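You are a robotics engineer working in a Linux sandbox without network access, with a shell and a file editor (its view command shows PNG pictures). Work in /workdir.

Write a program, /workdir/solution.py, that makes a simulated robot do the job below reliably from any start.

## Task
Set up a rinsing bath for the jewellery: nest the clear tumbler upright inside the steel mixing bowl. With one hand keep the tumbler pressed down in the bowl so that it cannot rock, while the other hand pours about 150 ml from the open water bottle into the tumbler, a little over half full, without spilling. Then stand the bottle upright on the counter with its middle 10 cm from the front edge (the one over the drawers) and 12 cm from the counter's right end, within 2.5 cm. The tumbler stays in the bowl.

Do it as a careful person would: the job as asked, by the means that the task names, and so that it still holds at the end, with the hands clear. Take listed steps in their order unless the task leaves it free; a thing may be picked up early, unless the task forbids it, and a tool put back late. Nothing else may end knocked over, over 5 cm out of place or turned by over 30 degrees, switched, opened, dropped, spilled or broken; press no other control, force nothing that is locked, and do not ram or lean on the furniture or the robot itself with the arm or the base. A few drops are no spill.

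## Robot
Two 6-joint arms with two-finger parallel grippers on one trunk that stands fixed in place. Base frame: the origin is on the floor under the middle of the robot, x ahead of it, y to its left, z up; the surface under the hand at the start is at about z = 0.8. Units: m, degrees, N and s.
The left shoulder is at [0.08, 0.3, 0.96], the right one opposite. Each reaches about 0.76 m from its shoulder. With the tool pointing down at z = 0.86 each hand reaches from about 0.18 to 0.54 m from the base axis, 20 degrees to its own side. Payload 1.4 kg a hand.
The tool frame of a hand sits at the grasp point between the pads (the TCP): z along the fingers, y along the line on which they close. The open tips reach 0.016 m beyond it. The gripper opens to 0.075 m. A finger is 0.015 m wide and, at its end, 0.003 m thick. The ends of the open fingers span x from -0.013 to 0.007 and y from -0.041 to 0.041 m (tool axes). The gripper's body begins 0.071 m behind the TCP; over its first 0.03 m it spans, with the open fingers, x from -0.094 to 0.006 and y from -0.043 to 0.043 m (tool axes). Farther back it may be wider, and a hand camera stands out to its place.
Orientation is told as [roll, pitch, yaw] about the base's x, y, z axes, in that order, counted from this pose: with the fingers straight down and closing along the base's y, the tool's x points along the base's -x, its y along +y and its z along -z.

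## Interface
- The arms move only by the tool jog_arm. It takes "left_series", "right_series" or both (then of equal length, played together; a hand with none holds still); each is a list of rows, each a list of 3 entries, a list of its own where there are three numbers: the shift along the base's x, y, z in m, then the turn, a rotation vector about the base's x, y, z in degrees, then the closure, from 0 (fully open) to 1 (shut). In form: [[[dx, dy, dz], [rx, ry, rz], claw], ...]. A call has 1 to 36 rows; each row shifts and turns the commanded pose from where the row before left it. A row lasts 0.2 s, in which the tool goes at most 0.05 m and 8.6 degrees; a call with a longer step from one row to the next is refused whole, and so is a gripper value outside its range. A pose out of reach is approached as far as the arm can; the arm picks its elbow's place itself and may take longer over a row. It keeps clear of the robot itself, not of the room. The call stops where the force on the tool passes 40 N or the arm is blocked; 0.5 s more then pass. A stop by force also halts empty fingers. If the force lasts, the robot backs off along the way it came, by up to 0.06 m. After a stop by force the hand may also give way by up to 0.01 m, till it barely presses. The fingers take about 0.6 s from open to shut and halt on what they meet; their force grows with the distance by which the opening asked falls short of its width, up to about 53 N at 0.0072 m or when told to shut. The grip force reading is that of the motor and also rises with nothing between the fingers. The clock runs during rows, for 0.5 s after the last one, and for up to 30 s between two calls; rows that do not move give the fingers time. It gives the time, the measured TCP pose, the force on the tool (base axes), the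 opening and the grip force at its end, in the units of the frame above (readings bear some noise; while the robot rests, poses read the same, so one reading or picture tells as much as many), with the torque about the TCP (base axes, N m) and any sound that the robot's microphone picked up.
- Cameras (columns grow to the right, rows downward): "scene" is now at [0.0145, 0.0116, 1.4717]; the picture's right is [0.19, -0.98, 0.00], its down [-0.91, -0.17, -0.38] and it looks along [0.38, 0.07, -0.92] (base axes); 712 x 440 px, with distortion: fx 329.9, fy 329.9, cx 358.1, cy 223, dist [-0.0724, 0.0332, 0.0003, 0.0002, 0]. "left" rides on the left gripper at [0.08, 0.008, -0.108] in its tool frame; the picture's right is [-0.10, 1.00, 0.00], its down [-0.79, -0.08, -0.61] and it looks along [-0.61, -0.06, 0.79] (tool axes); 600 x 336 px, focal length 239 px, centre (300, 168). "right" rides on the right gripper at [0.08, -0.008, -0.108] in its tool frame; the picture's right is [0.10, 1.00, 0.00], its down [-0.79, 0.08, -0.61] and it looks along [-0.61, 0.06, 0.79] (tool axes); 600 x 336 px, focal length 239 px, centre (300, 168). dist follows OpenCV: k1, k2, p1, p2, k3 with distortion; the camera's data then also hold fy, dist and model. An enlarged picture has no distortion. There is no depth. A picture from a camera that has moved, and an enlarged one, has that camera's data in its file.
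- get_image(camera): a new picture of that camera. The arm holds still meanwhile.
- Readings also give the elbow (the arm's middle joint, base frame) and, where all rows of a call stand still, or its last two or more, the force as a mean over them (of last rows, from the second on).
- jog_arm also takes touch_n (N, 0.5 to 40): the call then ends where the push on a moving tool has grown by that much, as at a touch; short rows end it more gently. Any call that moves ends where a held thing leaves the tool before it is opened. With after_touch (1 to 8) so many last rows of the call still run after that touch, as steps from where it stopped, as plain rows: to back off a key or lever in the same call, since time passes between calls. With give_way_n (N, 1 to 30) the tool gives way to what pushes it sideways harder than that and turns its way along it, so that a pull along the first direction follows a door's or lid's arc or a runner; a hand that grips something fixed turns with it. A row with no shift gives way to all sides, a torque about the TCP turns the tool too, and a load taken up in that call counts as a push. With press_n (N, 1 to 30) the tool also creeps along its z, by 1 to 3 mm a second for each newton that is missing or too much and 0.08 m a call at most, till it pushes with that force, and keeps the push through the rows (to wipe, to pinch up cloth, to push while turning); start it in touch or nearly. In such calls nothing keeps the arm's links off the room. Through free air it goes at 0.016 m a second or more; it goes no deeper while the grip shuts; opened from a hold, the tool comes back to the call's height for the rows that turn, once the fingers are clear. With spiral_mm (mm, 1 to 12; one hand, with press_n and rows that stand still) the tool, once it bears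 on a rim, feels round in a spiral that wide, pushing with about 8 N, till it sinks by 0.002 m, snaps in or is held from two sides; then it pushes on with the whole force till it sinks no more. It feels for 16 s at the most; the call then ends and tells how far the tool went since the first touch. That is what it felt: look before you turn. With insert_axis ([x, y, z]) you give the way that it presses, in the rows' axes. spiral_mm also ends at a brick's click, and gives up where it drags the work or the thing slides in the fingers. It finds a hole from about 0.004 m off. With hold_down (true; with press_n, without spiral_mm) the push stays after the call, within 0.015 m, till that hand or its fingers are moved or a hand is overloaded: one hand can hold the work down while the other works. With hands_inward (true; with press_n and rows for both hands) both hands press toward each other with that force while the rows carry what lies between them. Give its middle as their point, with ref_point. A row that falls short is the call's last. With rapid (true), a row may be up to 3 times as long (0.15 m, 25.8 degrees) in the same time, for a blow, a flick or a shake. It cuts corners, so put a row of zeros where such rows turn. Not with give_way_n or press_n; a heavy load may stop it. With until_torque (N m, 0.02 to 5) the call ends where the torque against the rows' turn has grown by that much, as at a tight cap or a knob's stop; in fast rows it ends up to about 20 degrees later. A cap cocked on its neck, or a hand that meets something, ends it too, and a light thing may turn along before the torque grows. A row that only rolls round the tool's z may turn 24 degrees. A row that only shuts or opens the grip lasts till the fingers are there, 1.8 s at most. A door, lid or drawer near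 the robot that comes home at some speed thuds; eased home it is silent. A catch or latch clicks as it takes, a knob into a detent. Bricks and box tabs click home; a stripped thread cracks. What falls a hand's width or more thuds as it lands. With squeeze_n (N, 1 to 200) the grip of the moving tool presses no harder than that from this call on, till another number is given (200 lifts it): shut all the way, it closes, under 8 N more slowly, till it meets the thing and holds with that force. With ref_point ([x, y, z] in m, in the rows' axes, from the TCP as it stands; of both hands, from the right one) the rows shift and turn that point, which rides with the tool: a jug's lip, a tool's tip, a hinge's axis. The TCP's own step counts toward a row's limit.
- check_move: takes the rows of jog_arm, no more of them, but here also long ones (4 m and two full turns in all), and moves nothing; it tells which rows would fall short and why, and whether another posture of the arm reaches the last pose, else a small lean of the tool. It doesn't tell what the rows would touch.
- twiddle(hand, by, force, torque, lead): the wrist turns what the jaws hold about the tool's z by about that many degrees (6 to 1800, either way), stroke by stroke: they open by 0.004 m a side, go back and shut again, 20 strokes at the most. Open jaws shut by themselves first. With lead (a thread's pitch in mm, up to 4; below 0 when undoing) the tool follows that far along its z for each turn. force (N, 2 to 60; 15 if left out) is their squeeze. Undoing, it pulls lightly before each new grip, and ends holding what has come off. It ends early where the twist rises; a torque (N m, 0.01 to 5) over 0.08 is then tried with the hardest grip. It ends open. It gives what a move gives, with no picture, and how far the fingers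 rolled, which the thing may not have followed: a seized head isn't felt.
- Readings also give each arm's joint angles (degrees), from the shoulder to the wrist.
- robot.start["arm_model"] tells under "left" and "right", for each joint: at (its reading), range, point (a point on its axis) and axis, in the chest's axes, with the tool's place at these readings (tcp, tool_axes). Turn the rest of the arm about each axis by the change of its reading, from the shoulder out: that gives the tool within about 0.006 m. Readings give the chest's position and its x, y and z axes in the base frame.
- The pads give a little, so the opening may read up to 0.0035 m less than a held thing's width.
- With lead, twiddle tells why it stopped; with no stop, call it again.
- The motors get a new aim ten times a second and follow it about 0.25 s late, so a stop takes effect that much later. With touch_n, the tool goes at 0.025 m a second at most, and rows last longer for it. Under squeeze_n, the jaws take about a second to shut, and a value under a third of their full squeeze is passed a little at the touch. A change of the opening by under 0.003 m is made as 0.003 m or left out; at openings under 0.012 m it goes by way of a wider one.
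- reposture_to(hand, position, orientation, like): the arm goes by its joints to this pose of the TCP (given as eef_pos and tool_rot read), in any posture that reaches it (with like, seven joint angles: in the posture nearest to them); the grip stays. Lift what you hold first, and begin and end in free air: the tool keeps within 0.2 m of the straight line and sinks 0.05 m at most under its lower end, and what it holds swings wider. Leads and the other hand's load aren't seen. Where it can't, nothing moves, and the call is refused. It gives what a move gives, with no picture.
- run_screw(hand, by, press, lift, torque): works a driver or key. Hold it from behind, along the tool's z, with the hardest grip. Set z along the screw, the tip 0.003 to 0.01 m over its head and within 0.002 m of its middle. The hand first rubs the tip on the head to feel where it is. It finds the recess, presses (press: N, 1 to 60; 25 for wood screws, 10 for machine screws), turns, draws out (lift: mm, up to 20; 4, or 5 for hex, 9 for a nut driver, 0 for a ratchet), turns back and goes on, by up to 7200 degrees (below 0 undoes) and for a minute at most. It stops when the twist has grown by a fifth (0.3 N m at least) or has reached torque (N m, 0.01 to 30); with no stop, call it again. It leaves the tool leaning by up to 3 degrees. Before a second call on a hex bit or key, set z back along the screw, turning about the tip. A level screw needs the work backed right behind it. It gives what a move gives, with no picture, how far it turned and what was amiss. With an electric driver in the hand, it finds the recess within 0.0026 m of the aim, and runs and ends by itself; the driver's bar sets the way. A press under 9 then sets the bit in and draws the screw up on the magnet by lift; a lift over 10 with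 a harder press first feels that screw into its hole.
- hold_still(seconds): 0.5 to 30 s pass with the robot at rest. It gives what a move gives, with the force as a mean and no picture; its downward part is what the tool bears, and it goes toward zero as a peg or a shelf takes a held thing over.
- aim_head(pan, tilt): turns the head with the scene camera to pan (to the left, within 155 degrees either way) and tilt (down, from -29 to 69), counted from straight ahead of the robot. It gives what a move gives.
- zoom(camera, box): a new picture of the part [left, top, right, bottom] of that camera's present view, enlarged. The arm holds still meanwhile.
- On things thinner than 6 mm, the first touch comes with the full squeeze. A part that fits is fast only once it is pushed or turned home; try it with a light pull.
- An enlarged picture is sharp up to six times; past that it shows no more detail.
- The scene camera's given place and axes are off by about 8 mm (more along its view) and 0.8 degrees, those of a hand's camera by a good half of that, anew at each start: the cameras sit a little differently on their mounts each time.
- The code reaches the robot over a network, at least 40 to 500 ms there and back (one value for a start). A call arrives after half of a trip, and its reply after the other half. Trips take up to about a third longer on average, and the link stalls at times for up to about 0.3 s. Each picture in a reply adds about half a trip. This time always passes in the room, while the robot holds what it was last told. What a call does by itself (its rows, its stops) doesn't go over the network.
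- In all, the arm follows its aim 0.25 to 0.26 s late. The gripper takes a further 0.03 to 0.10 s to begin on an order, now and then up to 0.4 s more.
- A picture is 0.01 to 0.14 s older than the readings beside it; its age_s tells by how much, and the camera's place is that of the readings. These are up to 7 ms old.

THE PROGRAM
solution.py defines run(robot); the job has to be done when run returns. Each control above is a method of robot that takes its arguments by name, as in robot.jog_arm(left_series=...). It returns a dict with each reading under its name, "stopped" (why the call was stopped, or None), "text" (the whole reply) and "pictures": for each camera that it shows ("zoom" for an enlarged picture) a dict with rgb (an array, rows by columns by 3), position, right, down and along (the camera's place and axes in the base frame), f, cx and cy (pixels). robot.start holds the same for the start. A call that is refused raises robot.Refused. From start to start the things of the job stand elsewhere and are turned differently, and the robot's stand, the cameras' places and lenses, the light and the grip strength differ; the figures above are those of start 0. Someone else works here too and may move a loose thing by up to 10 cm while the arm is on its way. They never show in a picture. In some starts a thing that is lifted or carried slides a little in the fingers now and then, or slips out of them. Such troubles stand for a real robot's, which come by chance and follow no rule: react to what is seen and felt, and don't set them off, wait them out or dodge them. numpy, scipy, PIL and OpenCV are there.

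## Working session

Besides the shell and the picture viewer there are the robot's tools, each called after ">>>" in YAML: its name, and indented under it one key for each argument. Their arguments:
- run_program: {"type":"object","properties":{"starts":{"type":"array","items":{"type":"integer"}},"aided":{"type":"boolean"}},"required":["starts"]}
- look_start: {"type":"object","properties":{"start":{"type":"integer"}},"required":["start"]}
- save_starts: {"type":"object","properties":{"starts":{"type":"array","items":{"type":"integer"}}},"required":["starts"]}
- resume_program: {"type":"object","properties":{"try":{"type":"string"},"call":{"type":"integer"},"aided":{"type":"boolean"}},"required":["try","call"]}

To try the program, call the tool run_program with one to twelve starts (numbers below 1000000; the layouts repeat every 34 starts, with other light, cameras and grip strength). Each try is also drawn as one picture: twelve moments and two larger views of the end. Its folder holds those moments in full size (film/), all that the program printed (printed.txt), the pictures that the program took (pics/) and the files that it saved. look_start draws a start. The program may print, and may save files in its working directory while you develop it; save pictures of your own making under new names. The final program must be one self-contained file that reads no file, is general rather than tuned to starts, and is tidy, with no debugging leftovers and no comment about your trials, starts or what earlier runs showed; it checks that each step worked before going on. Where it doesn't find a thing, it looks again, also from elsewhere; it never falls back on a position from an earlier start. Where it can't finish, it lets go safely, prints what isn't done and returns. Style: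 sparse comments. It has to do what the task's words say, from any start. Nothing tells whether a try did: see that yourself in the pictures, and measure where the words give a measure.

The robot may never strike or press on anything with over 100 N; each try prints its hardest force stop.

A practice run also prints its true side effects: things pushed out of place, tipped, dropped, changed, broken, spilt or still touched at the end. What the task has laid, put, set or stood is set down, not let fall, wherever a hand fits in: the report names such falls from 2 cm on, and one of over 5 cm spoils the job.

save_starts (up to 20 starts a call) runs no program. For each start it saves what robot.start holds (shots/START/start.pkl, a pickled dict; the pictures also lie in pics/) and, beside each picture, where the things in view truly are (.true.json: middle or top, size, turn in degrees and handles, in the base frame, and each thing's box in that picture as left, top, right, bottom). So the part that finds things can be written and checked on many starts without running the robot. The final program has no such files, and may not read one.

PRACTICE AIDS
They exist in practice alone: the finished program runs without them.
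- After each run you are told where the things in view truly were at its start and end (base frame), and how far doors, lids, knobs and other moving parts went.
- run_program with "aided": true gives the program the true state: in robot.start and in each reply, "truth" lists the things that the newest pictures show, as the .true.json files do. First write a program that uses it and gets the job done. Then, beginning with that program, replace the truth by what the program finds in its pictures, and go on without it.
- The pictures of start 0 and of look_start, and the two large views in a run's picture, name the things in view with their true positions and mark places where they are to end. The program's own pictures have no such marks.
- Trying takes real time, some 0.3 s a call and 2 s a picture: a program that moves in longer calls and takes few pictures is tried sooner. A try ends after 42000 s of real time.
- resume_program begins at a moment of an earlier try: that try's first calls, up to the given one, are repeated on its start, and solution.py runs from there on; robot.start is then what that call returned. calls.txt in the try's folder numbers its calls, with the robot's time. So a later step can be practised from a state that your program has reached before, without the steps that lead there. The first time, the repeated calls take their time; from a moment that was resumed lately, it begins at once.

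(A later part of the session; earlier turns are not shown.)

```bash
cd /workdir; cat src/d_job.py
```

```text
class Job:
    LOOKOUTS = {'left': [(0.30, 0.22, CLEAR, -5, 18), (0.46, 0.2, 1.06, -10, 27),
                         (0.36, 0.36, CLEAR, 5, 22), (0.34, 0.13, CLEAR, -30, 22)],
                'right': [(0.43, -0.2, 1.08, 8, 26), (0.26, -0.24, CLEAR, 5, 18),
                          (0.36, -0.37, CLEAR, -5, 22), (0.34, -0.15, CLEAR, 28, 22)]}
    # Shape, the score of a clear sighting, and the stretch of the counter (in y) to search.
    THINGS = {'bowl': (BOWL, 0.58, (-0.3, 0.35)), 'tumbler': (TUMBLER, 0.54, (-0.2, 0.5)),
              'bottle': (BOTTLE, 0.44, (-0.5, 0.1))}
    TUMBLER_HEIGHT, TUMBLER_WEIGHT, BOWL_FLOOR, PRESS, CARRY = 0.092, 2.4, 0.004, 7.0, 0.09
    WALL, BELLY = (0.002, 0.016), (0.054, 0.068)
    GRASP_HEIGHT, GRASP_LEAN, SQUEEZE, SKIM, BERTH = 0.08, 72, 30, 0.025, 0.155
    WANTED, MARGIN, READABLE = 150, 11, 104
    ML_PER_NEWTON, ML_PER_DEGREE, FIRST_TILT, LAST_TILT = 102, 22, 80, 96
    # For each tilt of the bottle, how far its lip stays behind and above the middle of the tumbler's rim.
    POUR = np.array([(0, 0.16, 0.18), (20, 0.11, 0.15), (38, 0.065, 0.112), (50, 0.02, 0.082), (60, 0.012, 0.058),
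                     (70, 0.01, 0.038), (80, 0.009, 0.026), (90, 0.009, 0.022)])
    POUR_HEADING, POUR_TWIST = 99, -53
    # From the counter's corner: the bottle's place, and where it waits until the pouring is over.
    SPOT, ASIDE = np.array([0.10, 0.12, 0.0]), np.array([0.10, 0.075, 0.0])

    def __init__(self, robot):
        self.robot, self.readings = robot, dict(robot.start)
        self.left, self.right = (Hand(robot, side, self.readings) for side in ('left', 'right'))
        self.left.other, self.right.other = self.right, self.left
        self.strictness, self.lean, self.pressed_at, self.bottle_weight = 1.0, 60, None, 4.3
        self.bowl = self.tumbler = self.bottle = self.corner = self.goal = None
        self.label = self.slip = self.tilt = self.rim = self.offset = None
        self.scale = self.weight_before = self.steepest = None
        self.amount = 0.0

    def persist(self, step, tries=20):
        """Each step starts from whatever state the hands are in, so it can simply be tried again."""
        unseen = 0
        for k in range(tries):
            self.strictness = max(1 - 0.07 * k, 0.8)
            try:
                return step()
            except (Stuck, self.robot.Refused) as trouble:
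                unseen = unseen + 1 if isinstance(trouble, Unseen) else 0
                if k == tries - 1 or unseen == 5:
                    raise
                print(f'{trouble}; trying again')
                note(f'RETRY {trouble}')

    # Finding things

    def lookout(self, hand, k):
        x, y, z, azimuth, lean = self.LOOKOUTS[hand.side][k]
        hand.sweep((np.array([x, y, z]), attitude(azimuth, lean)))

    def more_views(self, hand, views):
        """The given views first, then with one more from each lookout in turn."""
        views = list(views)
        yield views
        for k in (1, 2, 3, 0):
            hand.rise(1.04)
            self.lookout(hand, k)
            views.append(hand.look())
            yield views

    def taken_up(self, name):
        """The ring (middle, inner and outer radius) in which the bowl leaves no room for a thing."""
        return None if name == 'bowl' else (self.bowl, 0.02 if name == 'tumbler' else 0, 0.1)

    def find(self, name, hand, views):
        shape, clear, (right, left) = self.THINGS[name]
        for views in self.more_views(hand, views):
            foot, score = search(views, shape, (0.3, right), (0.76, left), self.taken_up(name))
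            note('find', len(views), score, **{name: foot})
            if score > clear * self.strictness:
                return foot
        raise Unseen(f'the {name} is not to be seen standing on the counter')

    def find_again(self, name, hand, view, last):
        """A thing at its last place, near it, or anywhere."""
        shape, clear, _ = self.THINGS[name]
        foot, score = refine(view, shape, last, 0.016)
        note('again', score, **{name: foot})
        if score < clear + 0.05:
            moved = search([view], shape, last[:2] - 0.12, last[:2] + 0.12, self.taken_up(name))
            foot, score = max((foot, score), moved, key=lambda fit: fit[1])
            note('wider', score, **{name: foot})
        return foot if score > clear * self.strictness else self.find(name, hand, [view])

    def confirm(self, name, view, shape, expected, clear):
        if shape is BOTTLE:
            foot, score = refine_leaning(view, shape, expected, 0.014, self.GRASP_HEIGHT)
        else:
            foot, score = refine(view, shape, expected, 0.014)
        note('confirm', score, *(foot - expected) * 1000, **{name: foot})
        if score < clear * self.strictness or apart(foot, expected) > 0.022:
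            raise Stuck(f'the {name} is not where it was seen')
        return foot

    def survey(self):
        views = {hand: [hand.picture()] for hand in (self.left, self.right)}
        for hand in views:
            hand.rise(CLEAR)
        for hand in views:
            for k in range(2):
                self.lookout(hand, k)
                views[hand].append(hand.picture())
            hand.calibrate(views[hand])
        left, right = views[self.left][1:], views[self.right][1:]
        self.bowl = self.find('bowl', self.right, left + right)
        self.tumbler = self.find('tumbler', self.left, left + right)
        self.bottle = self.find('bottle', self.right, right)
        for views in self.more_views(self.right, right):
            self.corner = find_corner(views, self.bowl)
            note('corner', corner=self.corner)
            if self.corner is not None:
                return
        raise Unseen("the counter's corner is not to be seen")

    # The left hand and the tumbler

    def pinch(self, foot, above=0.0, roll=4, inward=0.0):
        """The left hand's pose on the tumbler's rim, rolled to suit its tapering wall, its camera clear of the bowl."""
        for extra in (-10, -20, 0, -30, 10, -40, 20):
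            azimuth = bearing(foot - self.left.chain.base) + extra
            rim = foot + (self.TUMBLER_HEIGHT - 0.005) * UP + (0.0355 - inward) * heading(azimuth + 90)
            R = turn(heading(azimuth), -roll) @ attitude(azimuth, self.lean)
            clear = apart(rim + R @ self.left.mount, self.bowl) > 0.115
            if clear and self.left.reaches([(rim, R), (rim + self.CARRY * UP, R)], 2):
                return rim + above * UP, R
        raise Stuck('the left hand cannot reach the tumbler or the bowl')

    def choose_lean(self):
        for self.lean in range(60, 75):
            with contextlib.suppress(Stuck):
                if all(self.left.reaches([self.pinch(foot, self.CARRY + 0.01)]) for foot in (self.tumbler, self.bowl)):
                    return

    def sight_bowl(self):
        """Find the bowl from the right hand, and tell whether it has stayed where it was."""
        last = self.bowl
        self.bowl = self.find_again('bowl', self.right, self.right.watch(last), last)
        # The hands disagree a little on heights, and it is the left one that goes to the bowl.
        self.bowl[2] = self.tumbler[2]
        return apart(self.bowl, last) < 0.015

    def sight_tumbler(self):
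        """Find the tumbler from close by, and tell whether it stands in the middle of the bowl."""
        for _ in range(3):
            last = self.tumbler
            view = self.left.face(last + 0.06 * UP, 0.25, 30)
            self.tumbler = self.find_again('tumbler', self.left, view, last)
            if apart(self.tumbler, last) < 0.03:
                break
        if apart(self.tumbler, self.bowl) > 0.05:
            return False
        self.bowl = self.confirm('bowl', view, BOWL_CLOSE_BY, self.bowl, 0.45)
        note('nested', *(self.tumbler - self.bowl) * 1000)
        return apart(self.tumbler, self.bowl) < 0.018

    def pinch_tumbler(self, **how):
        hand = self.left
        self.choose_lean()
        hand.sweep(self.pinch(self.tumbler, 0.06, **how))
        hand.grip(0.04)
        hand.go(self.pinch(self.tumbler, 0.045, **how), 0.004)
        self.tumbler = self.confirm('tumbler', hand.look(), TUMBLER, self.tumbler, 0.52)
        hand.go(self.pinch(self.tumbler, 0.025, **how), 0.003)
        if hand.go(self.pinch(self.tumbler, **how), speed=0.03) > 0.008:
            raise Stuck("the fingers did not get down over the tumbler's rim")
        hand.grip(0, squeeze_n=self.SQUEEZE)
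        note('pinched', hand.width * 1000, tumbler=self.tumbler, look=hand)
        if not hand.holds(*self.WALL):
            raise Stuck("the fingers missed the tumbler's rim")

    def carry_tumbler(self):
        hand = self.left
        p, R = hand.pose()
        hand.load_at = R.T @ (self.tumbler + 0.04 * UP - p)
        hand.line((p + self.SKIM * UP, R), speed=0.012, weight=self.TUMBLER_WEIGHT)
        hand.weight = hand.heft()
        note('heft', hand.weight, hand.width * 1000, (hand.pose()[0] - p)[2] * 1000, look=hand)
        if hand.weight < 1 or not hand.holds(*self.WALL):
            raise Stuck('the tumbler did not come up')
        self.sight_bowl()
        # It travels low over the counter, where a slip does no harm, and rises only beside the bowl.
        if apart(self.tumbler, self.bowl) > self.BERTH + 0.01:
            beside = self.bowl + self.BERTH * heading(bearing(self.tumbler - self.bowl))
            hand.line(self.pinch(beside, self.SKIM), speed=0.05)
            self.tumbler = beside
            note('skimmed', *(hand.pose()[0] - self.pinch(self.tumbler, self.SKIM)[0]) * 1000, hand.heft())
        hand.line(self.pinch(self.tumbler, self.CARRY))
        for _ in range(4):
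            hand.go(self.pinch(self.bowl, self.CARRY), 0.004)
            if self.sight_bowl():
                break
        else:
            raise Stuck('the bowl does not stay in place')
        hand.go(self.pinch(self.bowl, 0.035), 0.003, speed=0.04)
        self.bowl = self.confirm('bowl', hand.look(), BOWL_CLOSE_BY, self.bowl, 0.52)
        self.tumbler = self.bowl + self.BOWL_FLOOR * UP
        self.lower_tumbler()

    def lower_tumbler(self):
        self.left.go(self.pinch(self.tumbler, 0.012), speed=0.03)
        note('over', tumbler=self.tumbler + 0.012 * UP, look=self.left)
        self.left.line(self.pinch(self.tumbler), speed=0.005, weight=-0.5)
        note('seated', *(self.left.pose()[0] - self.pinch(self.tumbler)[0]) * 1000, tumbler=self.tumbler, look=self.left)

    def free_left(self):
        """Put back what the left hand carries, let go and lift the fingers off the rim."""
        hand, self.pressed_at = self.left, None
        p, R = hand.pose()
        if not hand.holds(*self.WALL):
            if hand.weight > 0:
                self.tumbler = np.r_[(p + R @ hand.load_at)[:2], self.tumbler[2]]
            hand.weight = 0.0
        elif hand.weight > 0:
            if apart(p, self.tumbler) > 0.06:
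                hand.rise(self.pinch(self.tumbler, self.CARRY)[0][2])
                hand.line(self.pinch(self.tumbler, self.CARRY))
            self.lower_tumbler()
        if hand.claw == 1:
            hand.bear(0.0)
            hand.grip(0.03)
        p, R = hand.pose()
        if p[2] < 0.945:
            hand.line((p + (0.955 - p[2]) * UP, R), speed=0.04)
        if hand.claw > 0:
            hand.grip(hand.OPEN)

    def nest(self):
        for _ in range(3):
            self.free_left()
            if self.strictness < 1:
                self.sight_bowl()
            if self.sight_tumbler():
                return
            self.pinch_tumbler()
            self.carry_tumbler()
        raise Stuck('the tumbler does not stand in the middle of the bowl')

    def press(self):
        """Hold the tumbler down by its rim, a little toward its middle so that the push keeps it flat."""
        hand = self.left
        if not self.on_rim():
            self.nest()
            self.pinch_tumbler(roll=0, inward=0.001)
            self.pressed_at, hand.load_at = hand.pose()[0], np.zeros(3)
        hand.bear(-self.PRESS)
        note('pressed', *(hand.pose()[0] - self.pressed_at) * 1000, *self.readings['left_ft_force'], tumbler=self.tumbler, look=hand)
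        if not self.pressing():
            raise Stuck('the tumbler gave way under the press')

    def on_rim(self):
        hand = self.left
        if self.pressed_at is None or not hand.holds(*self.WALL):
            return False
        return np.linalg.norm(hand.pose()[0] - self.pressed_at) < 0.01

    def pressing(self):
        return self.on_rim() and self.left.weight < 0

    # The right hand and the bottle

    def clasp(self, foot, azimuth, back=0.0, above=0.0):
        return foot + (self.GRASP_HEIGHT + above) * UP - back * heading(azimuth), attitude(azimuth, self.GRASP_LEAN)

    def approach_azimuth(self, foot):
        """From where the right hand can come at a bottle that stands here."""
        for extra in list(range(0, 70, 5)) + list(range(-5, -70, -5)):
            azimuth = bearing(foot - self.right.chain.base) + extra
            poses = [self.clasp(foot, azimuth, back, above) for back, above in ((0, 0), (0.08, 0), (0.1, 0.1))]
            clear = all(apart(foot - back * heading(azimuth), self.bowl) > 0.125 for back in (0.05, 0.1))
            if clear and self.right.reaches(poses, 5):
                return azimuth
        raise Stuck('the right hand cannot get at the bottle or its place')

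    def sight_bottle(self, place):
        """Find the bottle, and tell the way from there to this place."""
        for _ in range(3):
            last = self.bottle
            view = self.right.watch(last)
            self.bottle = self.find_again('bottle', self.right, view, last)
            if apart(self.bottle, last) < 0.03:
                break
        corner = find_corner([view], self.bowl)
        note('corner', corner=corner)
        if corner is None or apart(corner, self.corner) > 0.03:
            corner = self.corner
        return (corner + place - self.bottle) * [1, 1, 0]

    def take_bottle(self, way):
        hand = self.right
        azimuth = self.approach_azimuth(self.bottle)
        hand.sweep(self.clasp(self.bottle, azimuth, 0.1, 0.1))
        for back, above in ((0.1, 0.1), (0.07, 0), (0.035, 0)):
            hand.go(self.clasp(self.bottle, azimuth, back, above), 0.01 if above else 0.002, speed=0.06)
            self.bottle = self.confirm('bottle', hand.look(), BOTTLE, self.bottle, 0.38)
        if hand.go(self.clasp(self.bottle, azimuth), speed=0.04) > 0.008:
            raise Stuck('the fingers did not get round the bottle')
        hand.grip(0, squeeze_n=self.SQUEEZE)
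        if not hand.holds(*self.BELLY):
            raise Stuck('the fingers missed the bottle')
        p, R = hand.pose()
        self.goal = self.bottle + way
        middle = R.T @ (self.bottle + self.GRASP_HEIGHT * UP - p) * [1, 0, 1]
        self.label = Label(hand.own_view(), middle - self.GRASP_HEIGHT * R.T @ UP, R.T @ turn(UP, azimuth))
        self.adopt(np.zeros(5))
        hand.line((p + 0.022 * UP, R), speed=0.01, weight=self.bottle_weight)
        note('taken', hand.width * 1000, hand.heft(), bottle=self.bottle + hand.pose()[0] - p)
        if not self.hanging():
            raise Stuck('the bottle did not come up')
        hand.weight = hand.heft()

    def adopt(self, slip):
        self.slip = slip
        foot, frame = self.label.hold(slip)
        self.right.load_at = foot + 0.07 * frame[:, 2]

    def new_slip(self):
        """The bottle's slip in the fingers if it has changed, else None."""
        slip = self.label.track(self.right.own_view(), self.slip)
        if slip is None or not self.right.holds(*self.BELLY):
            raise Stuck('the bottle has left its place in the fingers')
        return slip if np.any(np.abs(slip - self.slip)[:3] > [0.002, 0.002, 1]) else None

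    def hanging(self):
        """Take note of a slip, and tell whether the bottle still hangs clear of the counter."""
        slip = self.new_slip()
        if slip is not None:
            self.adopt(slip)
        room = self.bottle_pose()[0][2] - 0.032 * np.sin(np.radians(self.true_tilt())) - self.goal[2]
        note('    room', room * 1000, self.right.heft(), self.right.weight)
        return room > (0.02 if self.right.lightened() else 0.004)

    def bottle_pose(self, slip=None):
        (p, R), (foot, frame) = self.right.pose(), self.label.hold(self.slip if slip is None else slip)
        return p + R @ foot, R @ frame

    def holding(self, foot, axes, slip=None):
        """The right hand's pose that gives the bottle this foot and these axes."""
        foot_in_hand, frame = self.label.hold(self.slip if slip is None else slip)
        R = axes @ frame.T
        return foot - R @ foot_in_hand, R

    def carry_bottle(self, pose):
        """The open bottle goes round the bowl, low over the counter."""
        hand, start = self.right, self.right.pose()
        if apart(start[0], pose[0]) > 0.02:
            z = start[0][2] + self.goal[2] + self.SKIM - self.bottle_pose()[0][2]
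            ends = [(p + (z - p[2]) * UP, R) for p, R in (start, pose)]
            berth = min(apart(p, self.bowl) for p, _ in ends)
            path = [(p + max(berth - apart(p, self.bowl), 0) * heading(bearing(p - self.bowl)), R)
                    for p, R in glide(*ends, 0.04, 12)]
            pieces = [glide(start, ends[0], 0.03, 12)] + [path[k:k + 3] for k in range(0, len(path), 3)]
            for piece in pieces:
                hand.follow([hand.joints(hand.nearest(*step)) for step in piece])
                note('      piece', hand.heft(), hand.weight, *(hand.pose()[0] - piece[-1][0]) * 1000)
                if hand.lightened() and not self.hanging():
                    raise Stuck('the bottle has slid down onto the counter')
        hand.go(pose, speed=0.03)

    def lower_bottle(self):
        """Stand the bottle upright on the counter below it."""
        hand, (foot, axes) = self.right, self.bottle_pose()
        self.bottle = np.r_[foot[:2], self.goal[2]]
        upright = turn(heading(bearing(axes[:, 2]) - 90), self.true_tilt()) @ axes
        note('over', self.true_tilt(), bottle=foot, look=hand)
        hand.line(hand.nearest(*self.holding(self.bottle, upright)), speed=0.004, spin=4, weight=0.0)
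        note('down', *(self.bottle_pose()[0] - self.bottle) * 1000, self.true_tilt(), bottle=self.bottle, look=hand)

    def free_right(self):
        """Stand the bottle at its goal, or where it is if it has slid down; then let go and draw back."""
        hand = self.right
        if not hand.holds(*self.BELLY):
            hand.weight = 0.0
        elif hand.weight > 0:
            if self.tilt:
                self.tip(0, 15)
            axes = turn(UP, self.approach_azimuth(self.goal))
            for above in (self.SKIM, 0.015):
                hangs = not hand.lightened()
                with contextlib.suppress(Stuck):
                    hangs = self.hanging()
                if not hangs:
                    break
                self.carry_bottle(hand.nearest(*self.holding(self.goal + above * UP, axes)))
            self.lower_bottle()
        self.tilt = None
        if hand.claw > 0:
            hand.grip(hand.OPEN)
        p, R = hand.pose()
        if p[2] < 1.03:
            for back in np.arange(0.07, 0, -0.01):
                pose = p - back * heading(bearing(R[:, 2])) + 0.02 * UP, R
                if hand.reaches([pose]):
                    hand.line(pose, speed=0.04)
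                    break
            hand.rise(CLEAR)

    def pouring(self, tilt, shift=0.0, slip=None):
        """The right hand's pose with the bottle tipped this far toward the tumbler."""
        back, above = (np.interp(tilt, self.POUR[:, 0], self.POUR[:, k]) for k in (1, 2))
        axes = turn(UP, self.POUR_HEADING) @ turn([0, 1, 0], tilt)
        lip = self.rim - self.offset + above * UP - back * heading(self.POUR_HEADING) + shift
        return self.holding(lip - axes @ [0.012, 0, 0.213], axes @ turn(UP, self.POUR_TWIST), slip)

    def tip(self, tilt, rate, weight=None):
        hand, steps = self.right, eased(4 + int(abs(tilt - self.tilt) / rate / 0.2))
        astray = hand.joints() - hand.joints(self.pouring(self.tilt))
        path = [hand.joints(self.pouring(self.tilt + u * (tilt - self.tilt))) + (1 - u) * astray for u in steps]
        try:
            hand.follow(path, weight)
        except Stuck:
            tilt = min(self.true_tilt(), max(tilt, self.tilt))
            raise
        finally:
            self.tilt = tilt

    def true_tilt(self, slip=None):
        return np.degrees(np.arccos(np.clip(self.bottle_pose(slip)[1][2, 2], -1, 1)))

    def follow_slip(self, top, limits=(0.021, 0.012, 10)):
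        """Make up for a slip of the bottle, as far as that leaves room to pour."""
        slip = self.new_slip()
        if np.any(np.abs(self.slip if slip is None else slip)[:3] > limits):
            raise Stuck('the bottle has slid too far in the fingers')
        if not self.right.reaches([self.pouring(tilt, slip=slip) for tilt in np.linspace(self.tilt, top, 8)], 0):
            raise Stuck('the bottle cannot be tipped with this grip')
        if slip is not None:
            self.adopt(slip)
            self.right.line(self.pouring(self.tilt), speed=0.02, spin=5)

    def align(self):
        """Show the bottle's collar to the left hand's camera, which tells where it truly is beside the tumbler."""
        aside = -0.025 * heading(bearing(self.left.pose()[1][:, 2]) + 90) - 0.02 * heading(self.POUR_HEADING)
        self.tip(30, 15)
        for self.tilt, away in ((40, 1.5), (40, 1.5), (45, 1.8), (45, 1.8), (36, 1.8), (42, 2.2)):
            self.right.go(self.pouring(self.tilt, away * aside), 0.003)
            foot, axes = self.bottle_pose()
            axis = axes[:, 2]
            reckoned = foot + COLLAR_HEIGHT * axis
            view = self.left.look()
            guess = find_collar(view, reckoned + self.offset, axis)
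            guess = reckoned + self.offset if guess is None else guess
            seen = find_collar(self.left.close_up(view, guess, 0.03), guess, axis)
            note('ring', ring=(seen, self.rim, reckoned, axis))
            if seen is not None and np.linalg.norm(seen - reckoned) < 0.045:
                change, self.offset = seen - reckoned - self.offset, seen - reckoned
                if np.linalg.norm(change) < 0.008:
                    return
        raise Stuck("the bottle's mouth could not be lined up with the tumbler")

    def pour_once(self, top, expected):
        hand = self.right
        self.align()
        self.tip(60, 8)
        self.follow_slip(top)
        if not self.pressing():
            raise Stuck('the tumbler is no longer held down')
        self.weight_before = self.bottle_weight
        self.tip(top - 8, 4)
        self.follow_slip(top)
        self.tip(top, 2, hand.weight - expected / self.ML_PER_NEWTON)
        note('top', top, self.true_tilt(), *self.readings['left_ft_force'], top=self)
        self.readings.update(self.robot.hold_still(seconds=3))
        self.steepest = max(top + self.true_tilt(self.new_slip()) - self.true_tilt(), self.steepest or 0)
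        note('held', self.true_tilt(), self.steepest, tumbler=self.tumbler)
        self.tip(45, 12)
        self.tip(0, 15)

    def dispense(self, target):
        """Pour in portions, weighing the bottle in between, until the tumbler should hold this amount."""
        hand = self.right
        if self.steepest is not None:
            self.steepest -= 0.7
        p, R = self.left.pose()
        self.rim, self.offset = p - 0.0355 * heading(bearing(R[:, 2]) + 90) + 0.005 * UP, np.zeros(3)
        self.carry_bottle(self.pouring(0))
        self.tilt = 0
        for _ in range(8):
            self.follow_slip(self.FIRST_TILT, (0.012, 0.008, 8))
            if self.scale is None or apart(hand.chain.forward(self.scale)[0], hand.pose()[0]) > 0.06:
                self.scale = hand.chain.inverse(*hand.aim)
            self.bottle_weight = hand.weigh(self.scale)
            if self.weight_before is not None:
                self.amount += (self.weight_before - self.bottle_weight) * self.ML_PER_NEWTON
                self.weight_before = None
            missing = target - self.amount
            note('POURED', self.amount, level=self)
            if missing < self.MARGIN:
                return
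            portion = missing if missing < 50 else 0.8 * missing
            top = self.FIRST_TILT if self.steepest is None else self.steepest + portion / self.ML_PER_DEGREE
            if top > self.LAST_TILT:
                break
            self.pour_once(top, portion)
        raise Stuck('not enough water comes out of the bottle')

    def water_line(self, hand, view, foot):
        """The amount in the tumbler, if its line shows and roughly agrees with the weight; else None."""
        seen = find_water(hand.close_up(view, foot + 0.06 * UP, 0.06), foot)
        note('LEVEL ' + hand.side, -1 if seen is None else seen, self.amount)
        return seen if seen is not None and abs(seen - self.amount) < 45 else None

    def gauge(self):
        """Read the water line from three places of the right hand, while the left one goes on pressing."""
        amounts = []
        for out in (0.21, 0.245, 0.28):
            view = self.right.watch(self.bowl, out)
            amounts.append(self.water_line(self.right, view, refine(view, BOWL, self.bowl, 0.03)[0] + self.BOWL_FLOOR * UP))
        self.amount = np.median([a for a in amounts if a is not None] or [self.amount])

    def pour(self):
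        """Pour a little short by weight, read the water line, and top up as needed."""
        for _ in range(4):
            self.free_right()
            if self.amount > self.READABLE and self.weight_before is None:
                self.gauge()
                if self.amount > self.WANTED - self.MARGIN:
                    return
            if not self.pressing():
                self.press()
            self.take_bottle(self.sight_bottle(self.ASIDE))
            self.dispense(self.WANTED if self.amount > self.READABLE else self.WANTED - self.MARGIN)
        raise Stuck('not enough water gets into the tumbler')

    def stand_bottle(self):
        for tolerance in (0.014, 0.014, 0.017, 0.02):
            self.free_right()
            way = self.sight_bottle(self.SPOT)
            note('STOOD', *way * 1000)
            if np.linalg.norm(way) < tolerance:
                return
            self.take_bottle(way)
        raise Stuck('the bottle does not stand at its place')

    def let_go(self):
        self.free_left()
        view = self.left.face(self.tumbler + 0.06 * UP, 0.22, 30)
        self.amount = self.water_line(self.left, view, self.confirm('tumbler', view, TUMBLER, self.tumbler, 0.4)) or self.amount
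        self.left.rise(1.04)
        self.lookout(self.left, 0)


def run(robot):
    job = Job(robot)
    steps = [('finding the things', job.survey),
             ('nesting the tumbler in the bowl and holding it down', job.press),
             ('pouring 150 ml into the tumbler', job.pour),
             ('standing the bottle at its place', job.stand_bottle),
             ('checking that the tumbler stays in the bowl', job.let_go)]
    try:
        while steps:
            job.persist(steps[0][1])
            steps.pop(0)
        print(f'Done. The tumbler holds about {job.amount:.0f} ml.')
    except (Stuck, robot.Refused) as trouble:
        for release in (job.free_right, job.free_left, lambda: job.left.rise(CLEAR)):
            with contextlib.suppress(Stuck, robot.Refused):
                job.persist(release, 2)
        print(f'Gave up: {trouble}. Not done: {"; ".join(name for name, _ in steps)}.')
```

```bash
cd /workdir; cat src/a_kin.py src/b_see.py
```

```text
"""Nest the tumbler in the bowl, pour 150 ml into it while it is held down, and stand the bottle at its place."""
import contextlib
import copy

import cv2
import numpy as np
from scipy.ndimage import maximum_filter
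from scipy.optimize import least_squares, minimize
from scipy.spatial.transform import Rotation as Rot

UP = np.array([0.0, 0.0, 1.0])
TOOL_DOWN = np.diag([-1.0, 1.0, -1.0])
COUNTER, CLEAR = 0.8, 1.07


class Stuck(Exception):
    pass


class Unseen(Stuck):
    pass


def turn(axis, degrees):
    return Rot.from_rotvec(degrees * np.asarray(axis, float), degrees=True).as_matrix()


def rotvec(R):
    return Rot.from_matrix(R).as_rotvec(degrees=True)


def unit(v):
    return v / np.linalg.norm(v)


def heading(degrees):
    return np.array([np.cos(np.radians(degrees)), np.sin(np.radians(degrees)), 0.0])


def bearing(v):
    return np.degrees(np.arctan2(v[1], v[0]))


def apart(a, b):
    return np.hypot(a[0] - b[0], a[1] - b[1])


def attitude(azimuth, lean):
    """Tool axes with the fingers leaning out from straight down (0) toward level (90)."""
    return turn(UP, azimuth) @ turn([0, 1, 0], -lean) @ TOOL_DOWN


class Chain:
    """An arm's kinematics. Its joints are azimuth, shoulder, elbow, wrist pitch, swing and roll, in degrees."""
    SHOULDER, UPPER, FORE, BEND, WRIST = 0.02, 0.264, 0.2522, 13.76, 0.074
    HAND = np.array([0.044, 0, 0.1663])
    LOW, HIGH = np.array([-140, -85, 20, -85, -85, -112]), np.array([140, 115, 170, 85, 85, 112])
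    STIFFNESS = np.radians([80, 80, 80, 10, 10, 10])

    def __init__(self, base):
        self.base = np.array(base, float)

    def forward(self, q):
        pitch = q[1] + q[2] + q[3]
        slant = np.radians([q[1], q[1] + q[2] - self.BEND, pitch])
        links = np.array([self.UPPER, self.FORE, self.WRIST])
        knuckle = self.base + (self.SHOULDER + links @ np.sin(slant)) * heading(q[0]) + links @ np.cos(slant) * UP
        R = attitude(q[0], 180 - pitch) @ turn([1, 0, 0], q[4]) @ turn(UP, q[5])
        return knuckle + R @ self.HAND, R

    def inverse(self, p, R, margin=0):
        knuckle = p - R @ self.HAND - self.base
        azimuth = bearing(knuckle)
        out = heading(azimuth)
        pitch = np.degrees(np.arctan2(R[:, 2] @ out, R[2, 2])) % 360
        local = attitude(azimuth, 180 - pitch).T @ R
        swing, roll = np.degrees([np.arctan2(-local[1, 2], local[2, 2]), np.arctan2(-local[0, 1], local[0, 0])])
        r = knuckle @ out - self.SHOULDER - self.WRIST * np.sin(np.radians(pitch))
        h = knuckle[2] - self.WRIST * np.cos(np.radians(pitch))
        c = (r * r + h * h - self.UPPER ** 2 - self.FORE ** 2) / (2 * self.UPPER * self.FORE)
        if abs(c) > 1:
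            return None
        fold = np.arccos(c)
        upper = np.degrees(np.arctan2(r, h) - np.arctan2(self.FORE * np.sin(fold), self.UPPER + self.FORE * c))
        elbow = np.degrees(fold) + self.BEND
        q = np.array([azimuth, upper, elbow, pitch - upper - elbow, swing, roll])
        return q if np.all((q >= self.LOW + margin) & (q <= self.HIGH - margin)) else None

    def give(self, q, place):
        """How far the soft joints yield to one newton of weight at this place in the tool frame."""
        def height(angles):
            p, R = self.forward(angles)
            return (p + R @ place)[2]
        level = height(q)
        return np.array([level - height(q + 0.01 * e) for e in np.eye(6)]) / np.radians(0.01) / self.STIFFNESS


FINGER = np.array([[-0.043, 0, -0.04], [-0.0068, 0, 0.014], [0.006, 0, 0.016], [0.006, 0.003, 0.016],
                   [0.006, 0.008, -0.0115], [0.006, 0.0191, -0.038]])
FINGER_HULL = np.array([[0.007, 0, 0.017], [0.007, 0.004, 0.017], [-0.008, 0, 0.016], [-0.07, 0, -0.066],
                        [0.007, 0, -0.066], [0.007, 0.02, -0.038], [0.007, 0.031, -0.06], [-0.02, 0.03, -0.075]])


def lattice(*spans):
    return np.stack(np.meshgrid(*spans, indexing='ij'), -1).reshape(-1, len(spans))


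def around(reach, step):
    n = int(round(reach / step))
    return np.arange(-n, n + 1) * step


def climb(score, start, step):
    """The nearest maximum of a score that takes many guesses at once."""
    best, step = np.array(start, float), np.array(step, float) * np.ones(len(start))
    moves = lattice(*[[0, -1, 1]] * len(best))
    halvings = 0
    for _ in range(60):
        values = score(best + moves * step)
        k = np.argmax(values)
        best = best + moves[k] * step
        if k == 0:
            step, halvings = step / 2, halvings + 1
            if halvings == 4:
                break
    return best, values[k]


def sample(image, pixels):
    flat = pixels.reshape(-1, pixels.shape[-2], 2).astype(np.float32)
    values = np.concatenate([cv2.remap(image, flat[i:i + 30000], None, cv2.INTER_LINEAR) for i in range(0, len(flat), 30000)])
    return values.reshape(pixels.shape[:-1] + image.shape[2:])


def slopes(image, blur):
    smooth = cv2.GaussianBlur(image.astype(np.float32), (0, 0), blur)
    return cv2.Scharr(smooth, cv2.CV_32F, 1, 0) / 32, cv2.Scharr(smooth, cv2.CV_32F, 0, 1) / 32


class View:
    """One picture with its camera. The rows of `axes` are the picture's right, down and along."""

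    def __init__(self, picture):
        self.rgb = np.ascontiguousarray(picture['rgb'])
        self.eye = np.array(picture['position'], float)
        self.axes = Rot.from_matrix(np.array([picture[k] for k in ('right', 'down', 'along')], float)).as_matrix()
        self.f, self.middle = float(picture['f']), np.array([picture['cx'], picture['cy']], float)
        self.grey = cv2.cvtColor(self.rgb, cv2.COLOR_RGB2GRAY)
        self.free = np.ones(self.grey.shape, np.float32)
        self.maps = {}

    def project(self, points):
        d = (np.asarray(points) - self.eye) @ self.axes.T
        return self.middle + self.f * d[..., :2] / np.maximum(d[..., 2:], 1e-3)

    def trace(self, points, tangents):
        pixels = self.project(points)
        way = self.project(points + 1e-4 * tangents) - pixels
        return pixels, way / (np.linalg.norm(way, axis=-1, keepdims=True) + 1e-9)

    def rays(self, pixels):
        xy = (np.asarray(pixels, float) - self.middle) / self.f
        return np.concatenate([xy, np.ones(xy.shape[:-1] + (1,))], -1) @ self.axes

    def hide(self, points, margin=3):
        hull = cv2.convexHull(np.clip(self.project(points), -5000, 5000).astype(np.int32))
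        cv2.fillConvexPoly(self.free, hull, 0)
        cv2.polylines(self.free, [hull], True, 0, 2 * margin + 1)
        self.maps = {}

    def yellowness(self):
        r, g, b = self.rgb.astype(np.float32).transpose(2, 0, 1)
        return (np.minimum(r, 1.3 * g) - b - 2 * np.maximum(g - r, 0)) / (r + 40)

    def layers(self, blur, floor):
        """Per pixel: edge direction as a doubled angle scaled by its strength, yellowness, and whether it is in view."""
        if (blur, floor) not in self.maps:
            gx, gy = slopes(60 * np.log(self.grey + 40.0), 0.6)
            xx, yy, xy = (cv2.GaussianBlur(m, (0, 0), blur) for m in (gx * gx, gy * gy, gx * gy))
            energy = xx + yy + 1e-6
            gain = 1 / np.sqrt(energy * (energy + floor ** 2))
            yellow = np.clip(2.5 * self.yellowness() - 0.4, 0, 1)
            layers = [(yy - xx) * gain, -2 * xy * gain, cv2.GaussianBlur(yellow, (0, 0), blur), np.ones_like(yellow)]
            self.maps[blur, floor] = np.dstack(layers) * self.free[..., None]
        return self.maps[blur, floor]


class Shape:
    """The outline of a round thing, from rings (height, radius, arc, weight) and sides (two heights and radii, weight)."""

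    def __init__(self, rings, sides=(), yellow=None):
        rows = []
        for h, r, arc, weight in list(rings) + ([yellow] if yellow else []):
            n = int(arc / 10)
            angles = np.radians((np.arange(n) + 0.5) * 10 - arc / 2)
            rows += [(h, r, a, 0, 0, weight / n, (h, r, arc, weight) == yellow) for a in angles]
        for h0, r0, h1, r1, weight in sides:
            rows += [(h0 + u * (h1 - h0), r0 + u * (r1 - r0), 0, side, (r1 - r0) / (h1 - h0), weight / 16, 0)
                     for u in np.linspace(0, 1, 8) for side in (-1, 1)]
        self.h, self.r, self.angle, self.side, self.slope, self.weight, self.yellow = np.array(rows, float).T
        self.weight /= self.weight.sum()

    def outline(self, foot, eye, axis=UP):
        foot = np.asarray(foot)[..., None, :]
        axis = np.broadcast_to(np.asarray(axis)[..., None, :], foot.shape)
        rise = ((eye - foot) * axis).sum(-1)
        toward = eye - foot - rise[..., None] * axis
        distance = np.linalg.norm(toward, axis=-1) + 1e-9
        toward = toward / distance[..., None]
        across = np.cross(axis, toward)
        graze = np.arccos(np.clip((self.r - self.slope * (self.h - rise)) / distance, -1, 1))
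        angle = (self.angle + self.side * graze)[..., None]
        radial = np.cos(angle) * toward + np.sin(angle) * across
        circling = np.cos(angle) * across - np.sin(angle) * toward
        tangents = np.where(self.side[:, None] == 0, circling, axis + self.slope[:, None] * radial)
        return foot + self.h[:, None] * axis + self.r[:, None] * radial, tangents

    def match(self, view, foot, axis=UP, blur=1.0, floor=4.0, needed=0.7):
        pixels, way = view.trace(*self.outline(foot, view.eye, axis))
        c, s, yellow, seen = np.moveaxis(sample(view.layers(blur, floor), pixels), -1, 0)
        along = c * (way[..., 0] ** 2 - way[..., 1] ** 2) + s * 2 * way[..., 0] * way[..., 1]
        return np.where(self.yellow > 0, yellow, along) @ self.weight / np.maximum(seen @ self.weight, needed)


COLLAR_HEIGHT, COLLAR_RADIUS = 0.196, 0.0156
ML_PER_METRE, EMPTY_DEPTH = 3770, 0.0792
# How far the colour of the counter's top seems to reach beyond its front edge and its end.
FRINGE = np.array([0.008, 0.002, 0.0])
TUMBLER = Shape([(0.091, 0.039, 360, 3)], [(0.015, 0.036, 0.085, 0.0395, 1)])
FLANKS = Shape([], [(0.058, 0.032, 0.071, 0.032, 1), (0.072, 0.032, 0.085, 0.032, 1)])
BOWL = Shape([(0.069, 0.079, 360, 3), (0.069, 0.0845, 360, 1)])
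BOWL_CLOSE_BY = Shape([(0.069, 0.0845, 360, 1)])
BOTTLE = Shape([(0.057, 0.032, 140, 1), (0.107, 0.032, 140, 1)],
               [(0.058, 0.032, 0.106, 0.032, 1.5), (0.145, 0.0285, 0.178, 0.017, 0.7)], (COLLAR_HEIGHT, 0.016, 240, 2))


def lines_of(view, shortest=16):
    found = cv2.createLineSegmentDetector().detect(view.grey)[0]
    ends = np.zeros((0, 2, 2)) if found is None else found.reshape(-1, 2, 2).astype(float)
    ends = ends[np.linalg.norm(ends[:, 1] - ends[:, 0], axis=1) > shortest]
    return ends[sample(view.free, ends.mean(1)[None])[0] > 0.5] if len(ends) else ends


def squareness(view):
    """A score for small turns of the camera (about its own axes): how many straight edges then run along the room's axes."""
    ends = lines_of(view)
    length = np.linalg.norm(ends[:, 1] - ends[:, 0], axis=1)
    a, b = view.rays(ends[:, 0]), view.rays(ends[:, 1])
    normal, middle = (m / np.linalg.norm(m, axis=1)[:, None] for m in (np.cross(a, b), a + b))
    leverage = np.maximum(np.sqrt(1 - middle ** 2), 0.15)
    axes = view.axes.copy()

    def score(turns, blur=0.0):
        turned = np.einsum('kij,nj->kni', Rot.from_rotvec(turns @ axes, degrees=True).as_matrix(), normal)
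        off = (np.abs(turned) / leverage).min(-1)
        return np.exp(-0.5 * off ** 2 / ((0.004 + 0.35 / length) ** 2 + blur ** 2)) @ np.sqrt(length)
    return score


def finger_fit(view, mount):
    """A score for shifts of the camera on its mount: how well the fingers' dark outline then lies on the picture's."""
    points, tangents = [], []
    for side in (-1, 1):
        knots = (FINGER + [0, view.width / 2, 0]) * [1, side, 1]
        for a, b, n in zip(knots, knots[1:], (14, 4, 2, 6, 12)):
            points += [a + (b - a) * (k + 0.5) / n for k in range(n)]
            tangents += [side * unit(b - a)] * n
    points, tangents = np.array(points) - mount, np.array(tangents)
    gradient = np.dstack(slopes(np.log(view.rgb.max(2) + 15.0), 1.0))
    own = copy.copy(view)
    own.eye, own.axes = np.zeros(3), view.lens

    def score(shifts):
        pixels, way = own.trace(points - shifts[:, None], tangents)
        g = sample(gradient, pixels)
        return np.tanh((g[..., 0] * way[..., 1] - g[..., 1] * way[..., 0]) / 0.3).mean(-1)
    return score


def hide_gripper(view, tcp, tool, width):
    half = width / 2
    for side in (-1, 1):
        view.hide(tcp + (FINGER_HULL + [0, half, 0]) * [1, side, 1] @ tool.T)
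    body = lattice([0.008, -0.02], [-max(half + 0.03, 0.05), max(half + 0.03, 0.05)], [-0.058, -0.095])
    view.hide(tcp + body @ tool.T)


def search(views, shape, low, high, avoid=None):
    """Where the shape stands best in all the views together, as refined in the view that shows it best."""
    xs, ys = (np.arange(a, b, 0.004) for a, b in zip(low, high))
    grid = lattice(xs, ys, [COUNTER])
    parts = [grid[i:i + 4000] for i in range(0, len(grid), 4000)]
    maps = [np.concatenate([shape.match(view, part, blur=1.8, floor=1.5) for part in parts]) for view in views]
    total = sum(maximum_filter(np.maximum(m, 0).reshape(len(xs), -1), 5).ravel() ** 2 for m in maps)
    if avoid:
        distance = apart(grid.T, avoid[0])
        total[(distance >= avoid[1]) & (distance < avoid[2])] = 0
    near = np.linalg.norm(grid - grid[np.argmax(total)], axis=1) < 0.02
    fits = [refine(view, shape, grid[near][np.argmax(m[near])], 0.004) for view, m in zip(views, maps)]
    return max(fits, key=lambda fit: fit[1])


def refine(view, shape, guess, reach, axis=UP):
    """The shape's foot within some reach of a guess, and how well it fits there."""
    def score(feet, **how):
        return shape.match(view, feet, axis, **how) - 0.02 * ((feet[:, 2] - guess[2]) / 0.008) ** 2
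    grid = guess + lattice(around(reach, 0.002), around(reach, 0.002), around(0.01, 0.002))
    rough = score(grid, blur=1.8, floor=1.5)
    return max((climb(score, grid[k], 0.002) for k in np.argsort(-rough)[:4]), key=lambda fit: fit[1])


def refine_leaning(view, shape, guess, reach, height):
    """As refine, for a tall thing that may show a little askew. It is placed by its point at this height."""
    axes = [turn(heading(bearing(guess - view.eye)), lean) @ UP for lean in (0, -1.5, 1.5, -3, 3)]
    fits = [(*refine(view, shape, guess + height * (UP - axis), reach, axis), axis) for axis in axes]
    foot, score, axis = max(fits, key=lambda fit: fit[1])
    return foot + height * (axis - UP), score


def find_water(view, guess):
    """The millilitres in the tumbler, from how far below its dark rim the near wall changes colour, or None."""
    grid = guess + lattice(*[around(0.008, 0.001)] * 3)
    rough = TUMBLER.match(view, grid, blur=4, floor=2) - 0.02 * (np.linalg.norm(grid - guess, axis=1) / 0.008) ** 2
    foot, fit = climb(lambda feet: TUMBLER.match(view, feet, blur=2.5, floor=2), grid[np.argmax(rough)], 0.0006)
    logs = cv2.GaussianBlur(np.log(view.rgb.astype(np.float32) + 15), (0, 0), 1.2)
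    angles = around(60, 2)
    outward = np.array([heading(bearing(view.eye - foot) + a) for a in angles])

    def wall(h):
        return sample(logs, view.project(foot + h[..., None] * UP + (0.0335 + 0.04 * h[..., None]) * outward))
    # Drops and glare hide parts of the rim, so a whole curve is fitted to it: height, sag and slant.
    curves = lattice(np.arange(0.085, 0.0951, 0.00025), np.arange(0, 0.0101, 0.001), around(0.003, 0.001))
    heights = curves @ [np.ones(len(angles)), np.cos(np.radians(angles)) - 1, np.sin(np.radians(angles))]
    under, on, over = (wall(heights + dh).mean(2) for dh in (-0.002, 0, 0.002))
    rim = np.tanh((np.minimum(under, over) - on) / 0.3).mean(1)
    levels = np.arange(0.036, 0.076, 0.0005)[:, None]
    step = (wall(levels - 0.0015) - wall(levels + 0.0015))[:, np.abs(angles) <= 50]
    darker, bluer = np.median(step.mean(2), 1), 3 * np.median(step[..., 0] - step[..., 2], 1)
    k = np.argmax(np.convolve(darker + bluer, [1, 2, 3, 2, 1], 'same'))
    depth = curves[np.argmax(rim), 0] - levels[k, 0]
    note('    water', fit, darker[k], bluer[k], levels[k, 0] * 1000, *(foot - guess) * 1000, rim.max(), depth * 1000)
    if fit > 0.25 and rim.max() > 0.12 and bluer[k] > 0.05 and darker[k] + bluer[k] > 0.12:
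        return ML_PER_METRE * (EMPTY_DEPTH - depth)
    return None


def find_collar(view, guess, axis):
    """The middle of the yellow ring on the bottle's neck, from the outline of its near half."""
    scale = view.f / np.linalg.norm(guess - view.eye)
    window = np.linalg.norm(np.dstack(np.indices(view.grey.shape)[::-1]) - view.project(guess), axis=-1) < 0.05 * scale
    yellow = cv2.GaussianBlur(view.yellowness(), (0, 0), 0.00035 * scale) * window
    if not window.any() or yellow.max() < 0.3:
        return None
    level = 0.65 * max(np.percentile(yellow[window], 80), 0) + 0.35 * yellow.max()
    _, labels, stats, middles = cv2.connectedComponentsWithStats((yellow > level).astype(np.uint8))
    areas = np.r_[0, stats[1:, cv2.CC_STAT_AREA]]
    main, down = np.argmax(areas), view.trace(guess, -axis)[1]
    parts = (areas > 0.05 * areas[main]) & (np.linalg.norm(middles - middles[main], axis=1) < 0.032 * scale)
    # Yellow further down the bottle is only the ring's reflection.
    parts &= middles @ down <= (np.argwhere(labels == main)[:, ::-1] @ down).max()
    pixels = np.argwhere(parts[labels])[:, ::-1]
    angles = np.radians(bearing(down) + around(90, 10))
    ways = np.array([np.cos(angles), np.sin(angles)])
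    extents = (pixels @ ways).max(0) + 0.5
    across = unit(np.cross(axis, guess - view.eye))
    ring = np.array([h * axis + COLLAR_RADIUS * turn(axis, a) @ across for a in range(0, 360, 5) for h in (-0.0018, 0.0018)])

    def misfit(middle):
        return ((view.project(middle + ring) @ ways).max(0) - extents) / scale
    fit = least_squares(misfit, guess, loss='soft_l1', f_scale=0.0003, x_scale=0.01)
    return fit.x if np.abs(fit.fun).mean() < 0.0008 and np.linalg.norm(fit.x - guess) < 0.045 else None


def find_corner(views, inside):
    """The counter's front right corner, from where the colour of its top ends; `inside` is a place on that top."""
    xs, ys = np.arange(0.15, inside[0] + 0.2, 0.002), np.arange(-0.75, inside[1] + 0.25, 0.002)
    plane = lattice(xs, ys, [COUNTER]).reshape(len(xs), len(ys), 3)
    tops, seens = [], []
    for view in views:
        logs = np.log(cv2.GaussianBlur(view.rgb.astype(np.float32), (0, 0), 0.8) + 10)
        tint, seen = np.moveaxis(sample(np.dstack([logs[..., 2] - logs[..., 0], view.free]), view.project(plane)), -1, 0)
        near = (seen > 0.99) & (np.abs(plane[..., 0] - inside[0]) < 0.06) & (np.abs(plane[..., 1] - inside[1]) < 0.2)
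        if near.sum() > 500:
            tops.append(np.exp(-0.5 * ((tint - np.median(tint[near])) / 0.06) ** 2))
            seens.append(seen > 0.99)
    if not tops:
        return None

    def onset(top, seen):
        both = seen[:, 4:] & seen[:, :-4]
        count = both.sum((0, 2))
        rise = np.convolve(((top[:, 4:] - top[:, :-4]) * both).sum((0, 2)) / np.maximum(count, 30), [0.25, 0.5, 0.25], 'same')
        return np.argmax(rise) + 2, rise.max()
    top, seen = np.array(tops), np.array(seens)
    i, front = onset(*(m[:, xs < inside[0]][:, :, ys > inside[1] - 0.25] for m in (top, seen)))
    j, end = onset(*(m[:, i + 5:i + 100][:, :, ys < inside[1]].transpose(0, 2, 1) for m in (top, seen)))
    return np.array([xs[i], ys[j], COUNTER]) + FRINGE if min(front, end) > 0.25 else None


class Label:
    """The look of the held bottle's label, which later tells how it has slid between the pads. All in the tool frame.

    A slip is a shift along the bottle, one along the fingers, a turn about the line on which they close,
    a turn about the bottle's axis and a shift across the fingers."""
    STEP = np.array([0.001, 0.001, 1, 2, 0.001])
    COARSE, FINE = 2.5, 0.8

    def __init__(self, view, foot, frame):
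        self.foot, self.frame = foot, frame
        grid = lattice([0], around(0.005, 0.00025), [0], [0], around(0.003, 0.00025))
        self.zero = grid[np.argmax(self.flank_fit(view)(grid) - (grid[:, 1] / 0.02) ** 2)]
        facing = bearing((view.eye - foot) @ frame)
        self.points = {blur: np.array([h * UP + 0.032 * heading(facing + a)
                                       for h in np.arange(0.055, 0.109, rise) for a in around(44, arc)])
                       for blur, rise, arc in ((self.COARSE, 0.0025, 8), (self.FINE, 0.001, 3))}
        self.patterns = {blur: self.unroller(view, blur)(self.zero[None])[0] for blur in self.points}

    def poses(self, slips):
        turns = Rot.from_rotvec(slips[:, 2:3] * [0, 1, 0], degrees=True).as_matrix()
        return np.einsum('nij,nj->ni', turns, self.foot + slips[:, [1, 4, 0]] @ self.frame.T), turns @ self.frame

    def hold(self, slip):
        """The bottle's foot and axes after a slip."""
        (foot,), (frame,) = self.poses(slip[None] * [1, 1, 1, 0, 0])
        return foot, frame

    def flank_fit(self, view):
        edges = np.linalg.norm(slopes(np.log(view.rgb.astype(np.float32) + 15), 0.8)[0], axis=2)

        def score(slips):
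            feet, frames = self.poses(slips)
            return np.tanh(sample(edges, view.project(FLANKS.outline(feet, view.eye, frames[..., 2])[0])) / 0.4).mean(-1)
        return score

    def unroller(self, view, blur):
        logs = np.log(view.rgb.astype(np.float32) + 15)
        grey, green = logs.mean(2), logs[..., 1] - (logs[..., 0] + logs[..., 2]) / 2
        features = cv2.GaussianBlur(np.dstack([green, grey - cv2.GaussianBlur(grey, (0, 0), 3 * blur)]), (0, 0), blur)

        def unroll(slips):
            feet, frames = self.poses(slips)
            frames = frames @ Rot.from_rotvec(slips[:, 3:4] * UP, degrees=True).as_matrix()
            values = sample(features, view.project(feet[:, None] + self.points[blur] @ frames.transpose(0, 2, 1)))
            values -= values.mean(1, keepdims=True)
            return values / (np.linalg.norm(values, axis=1, keepdims=True) + 1e-6)
        return unroll

    def track(self, view, last):
        """The slip since the grasp, or None if the label is not seen."""
        flanks, unroll = self.flank_fit(view), {blur: self.unroller(view, blur) for blur in self.points}

        def score(slips, blur):
            return (unroll[blur](slips) * self.patterns[blur]).sum(1).mean(1) + 0.3 * flanks(slips)

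        def polish(slip, blur):
            start = slip / self.STEP
            options = dict(initial_simplex=start + np.eye(6, 5, -1) * blur, xatol=0.05 * blur, fatol=1e-4)
            fit = minimize(lambda x: -score(x[None] * self.STEP, blur)[0], start, method='Nelder-Mead', options=options)
            return fit.x * self.STEP, -fit.fun
        fits = [polish(self.zero + last, self.FINE)]
        if fits[0][1] < 1.08:
            slides = np.arange(-0.06, 0.013, 0.003)
            grid = self.zero + lattice(slides, around(0.028, 0.004), around(48, 8), around(24, 12), [0])
            rough = np.concatenate([score(part, self.COARSE) for part in np.array_split(grid, 20)])
            fits += [polish(polish(grid[k], self.COARSE)[0], self.FINE) for k in np.argsort(-rough)[:6]]
        slip, likeness = max(fits, key=lambda fit: fit[1])
        note('    label', likeness, *(slip - self.zero) * [1000, 1000, 1, 1, 1000])
        return slip - self.zero if likeness > 0.6 else None
```

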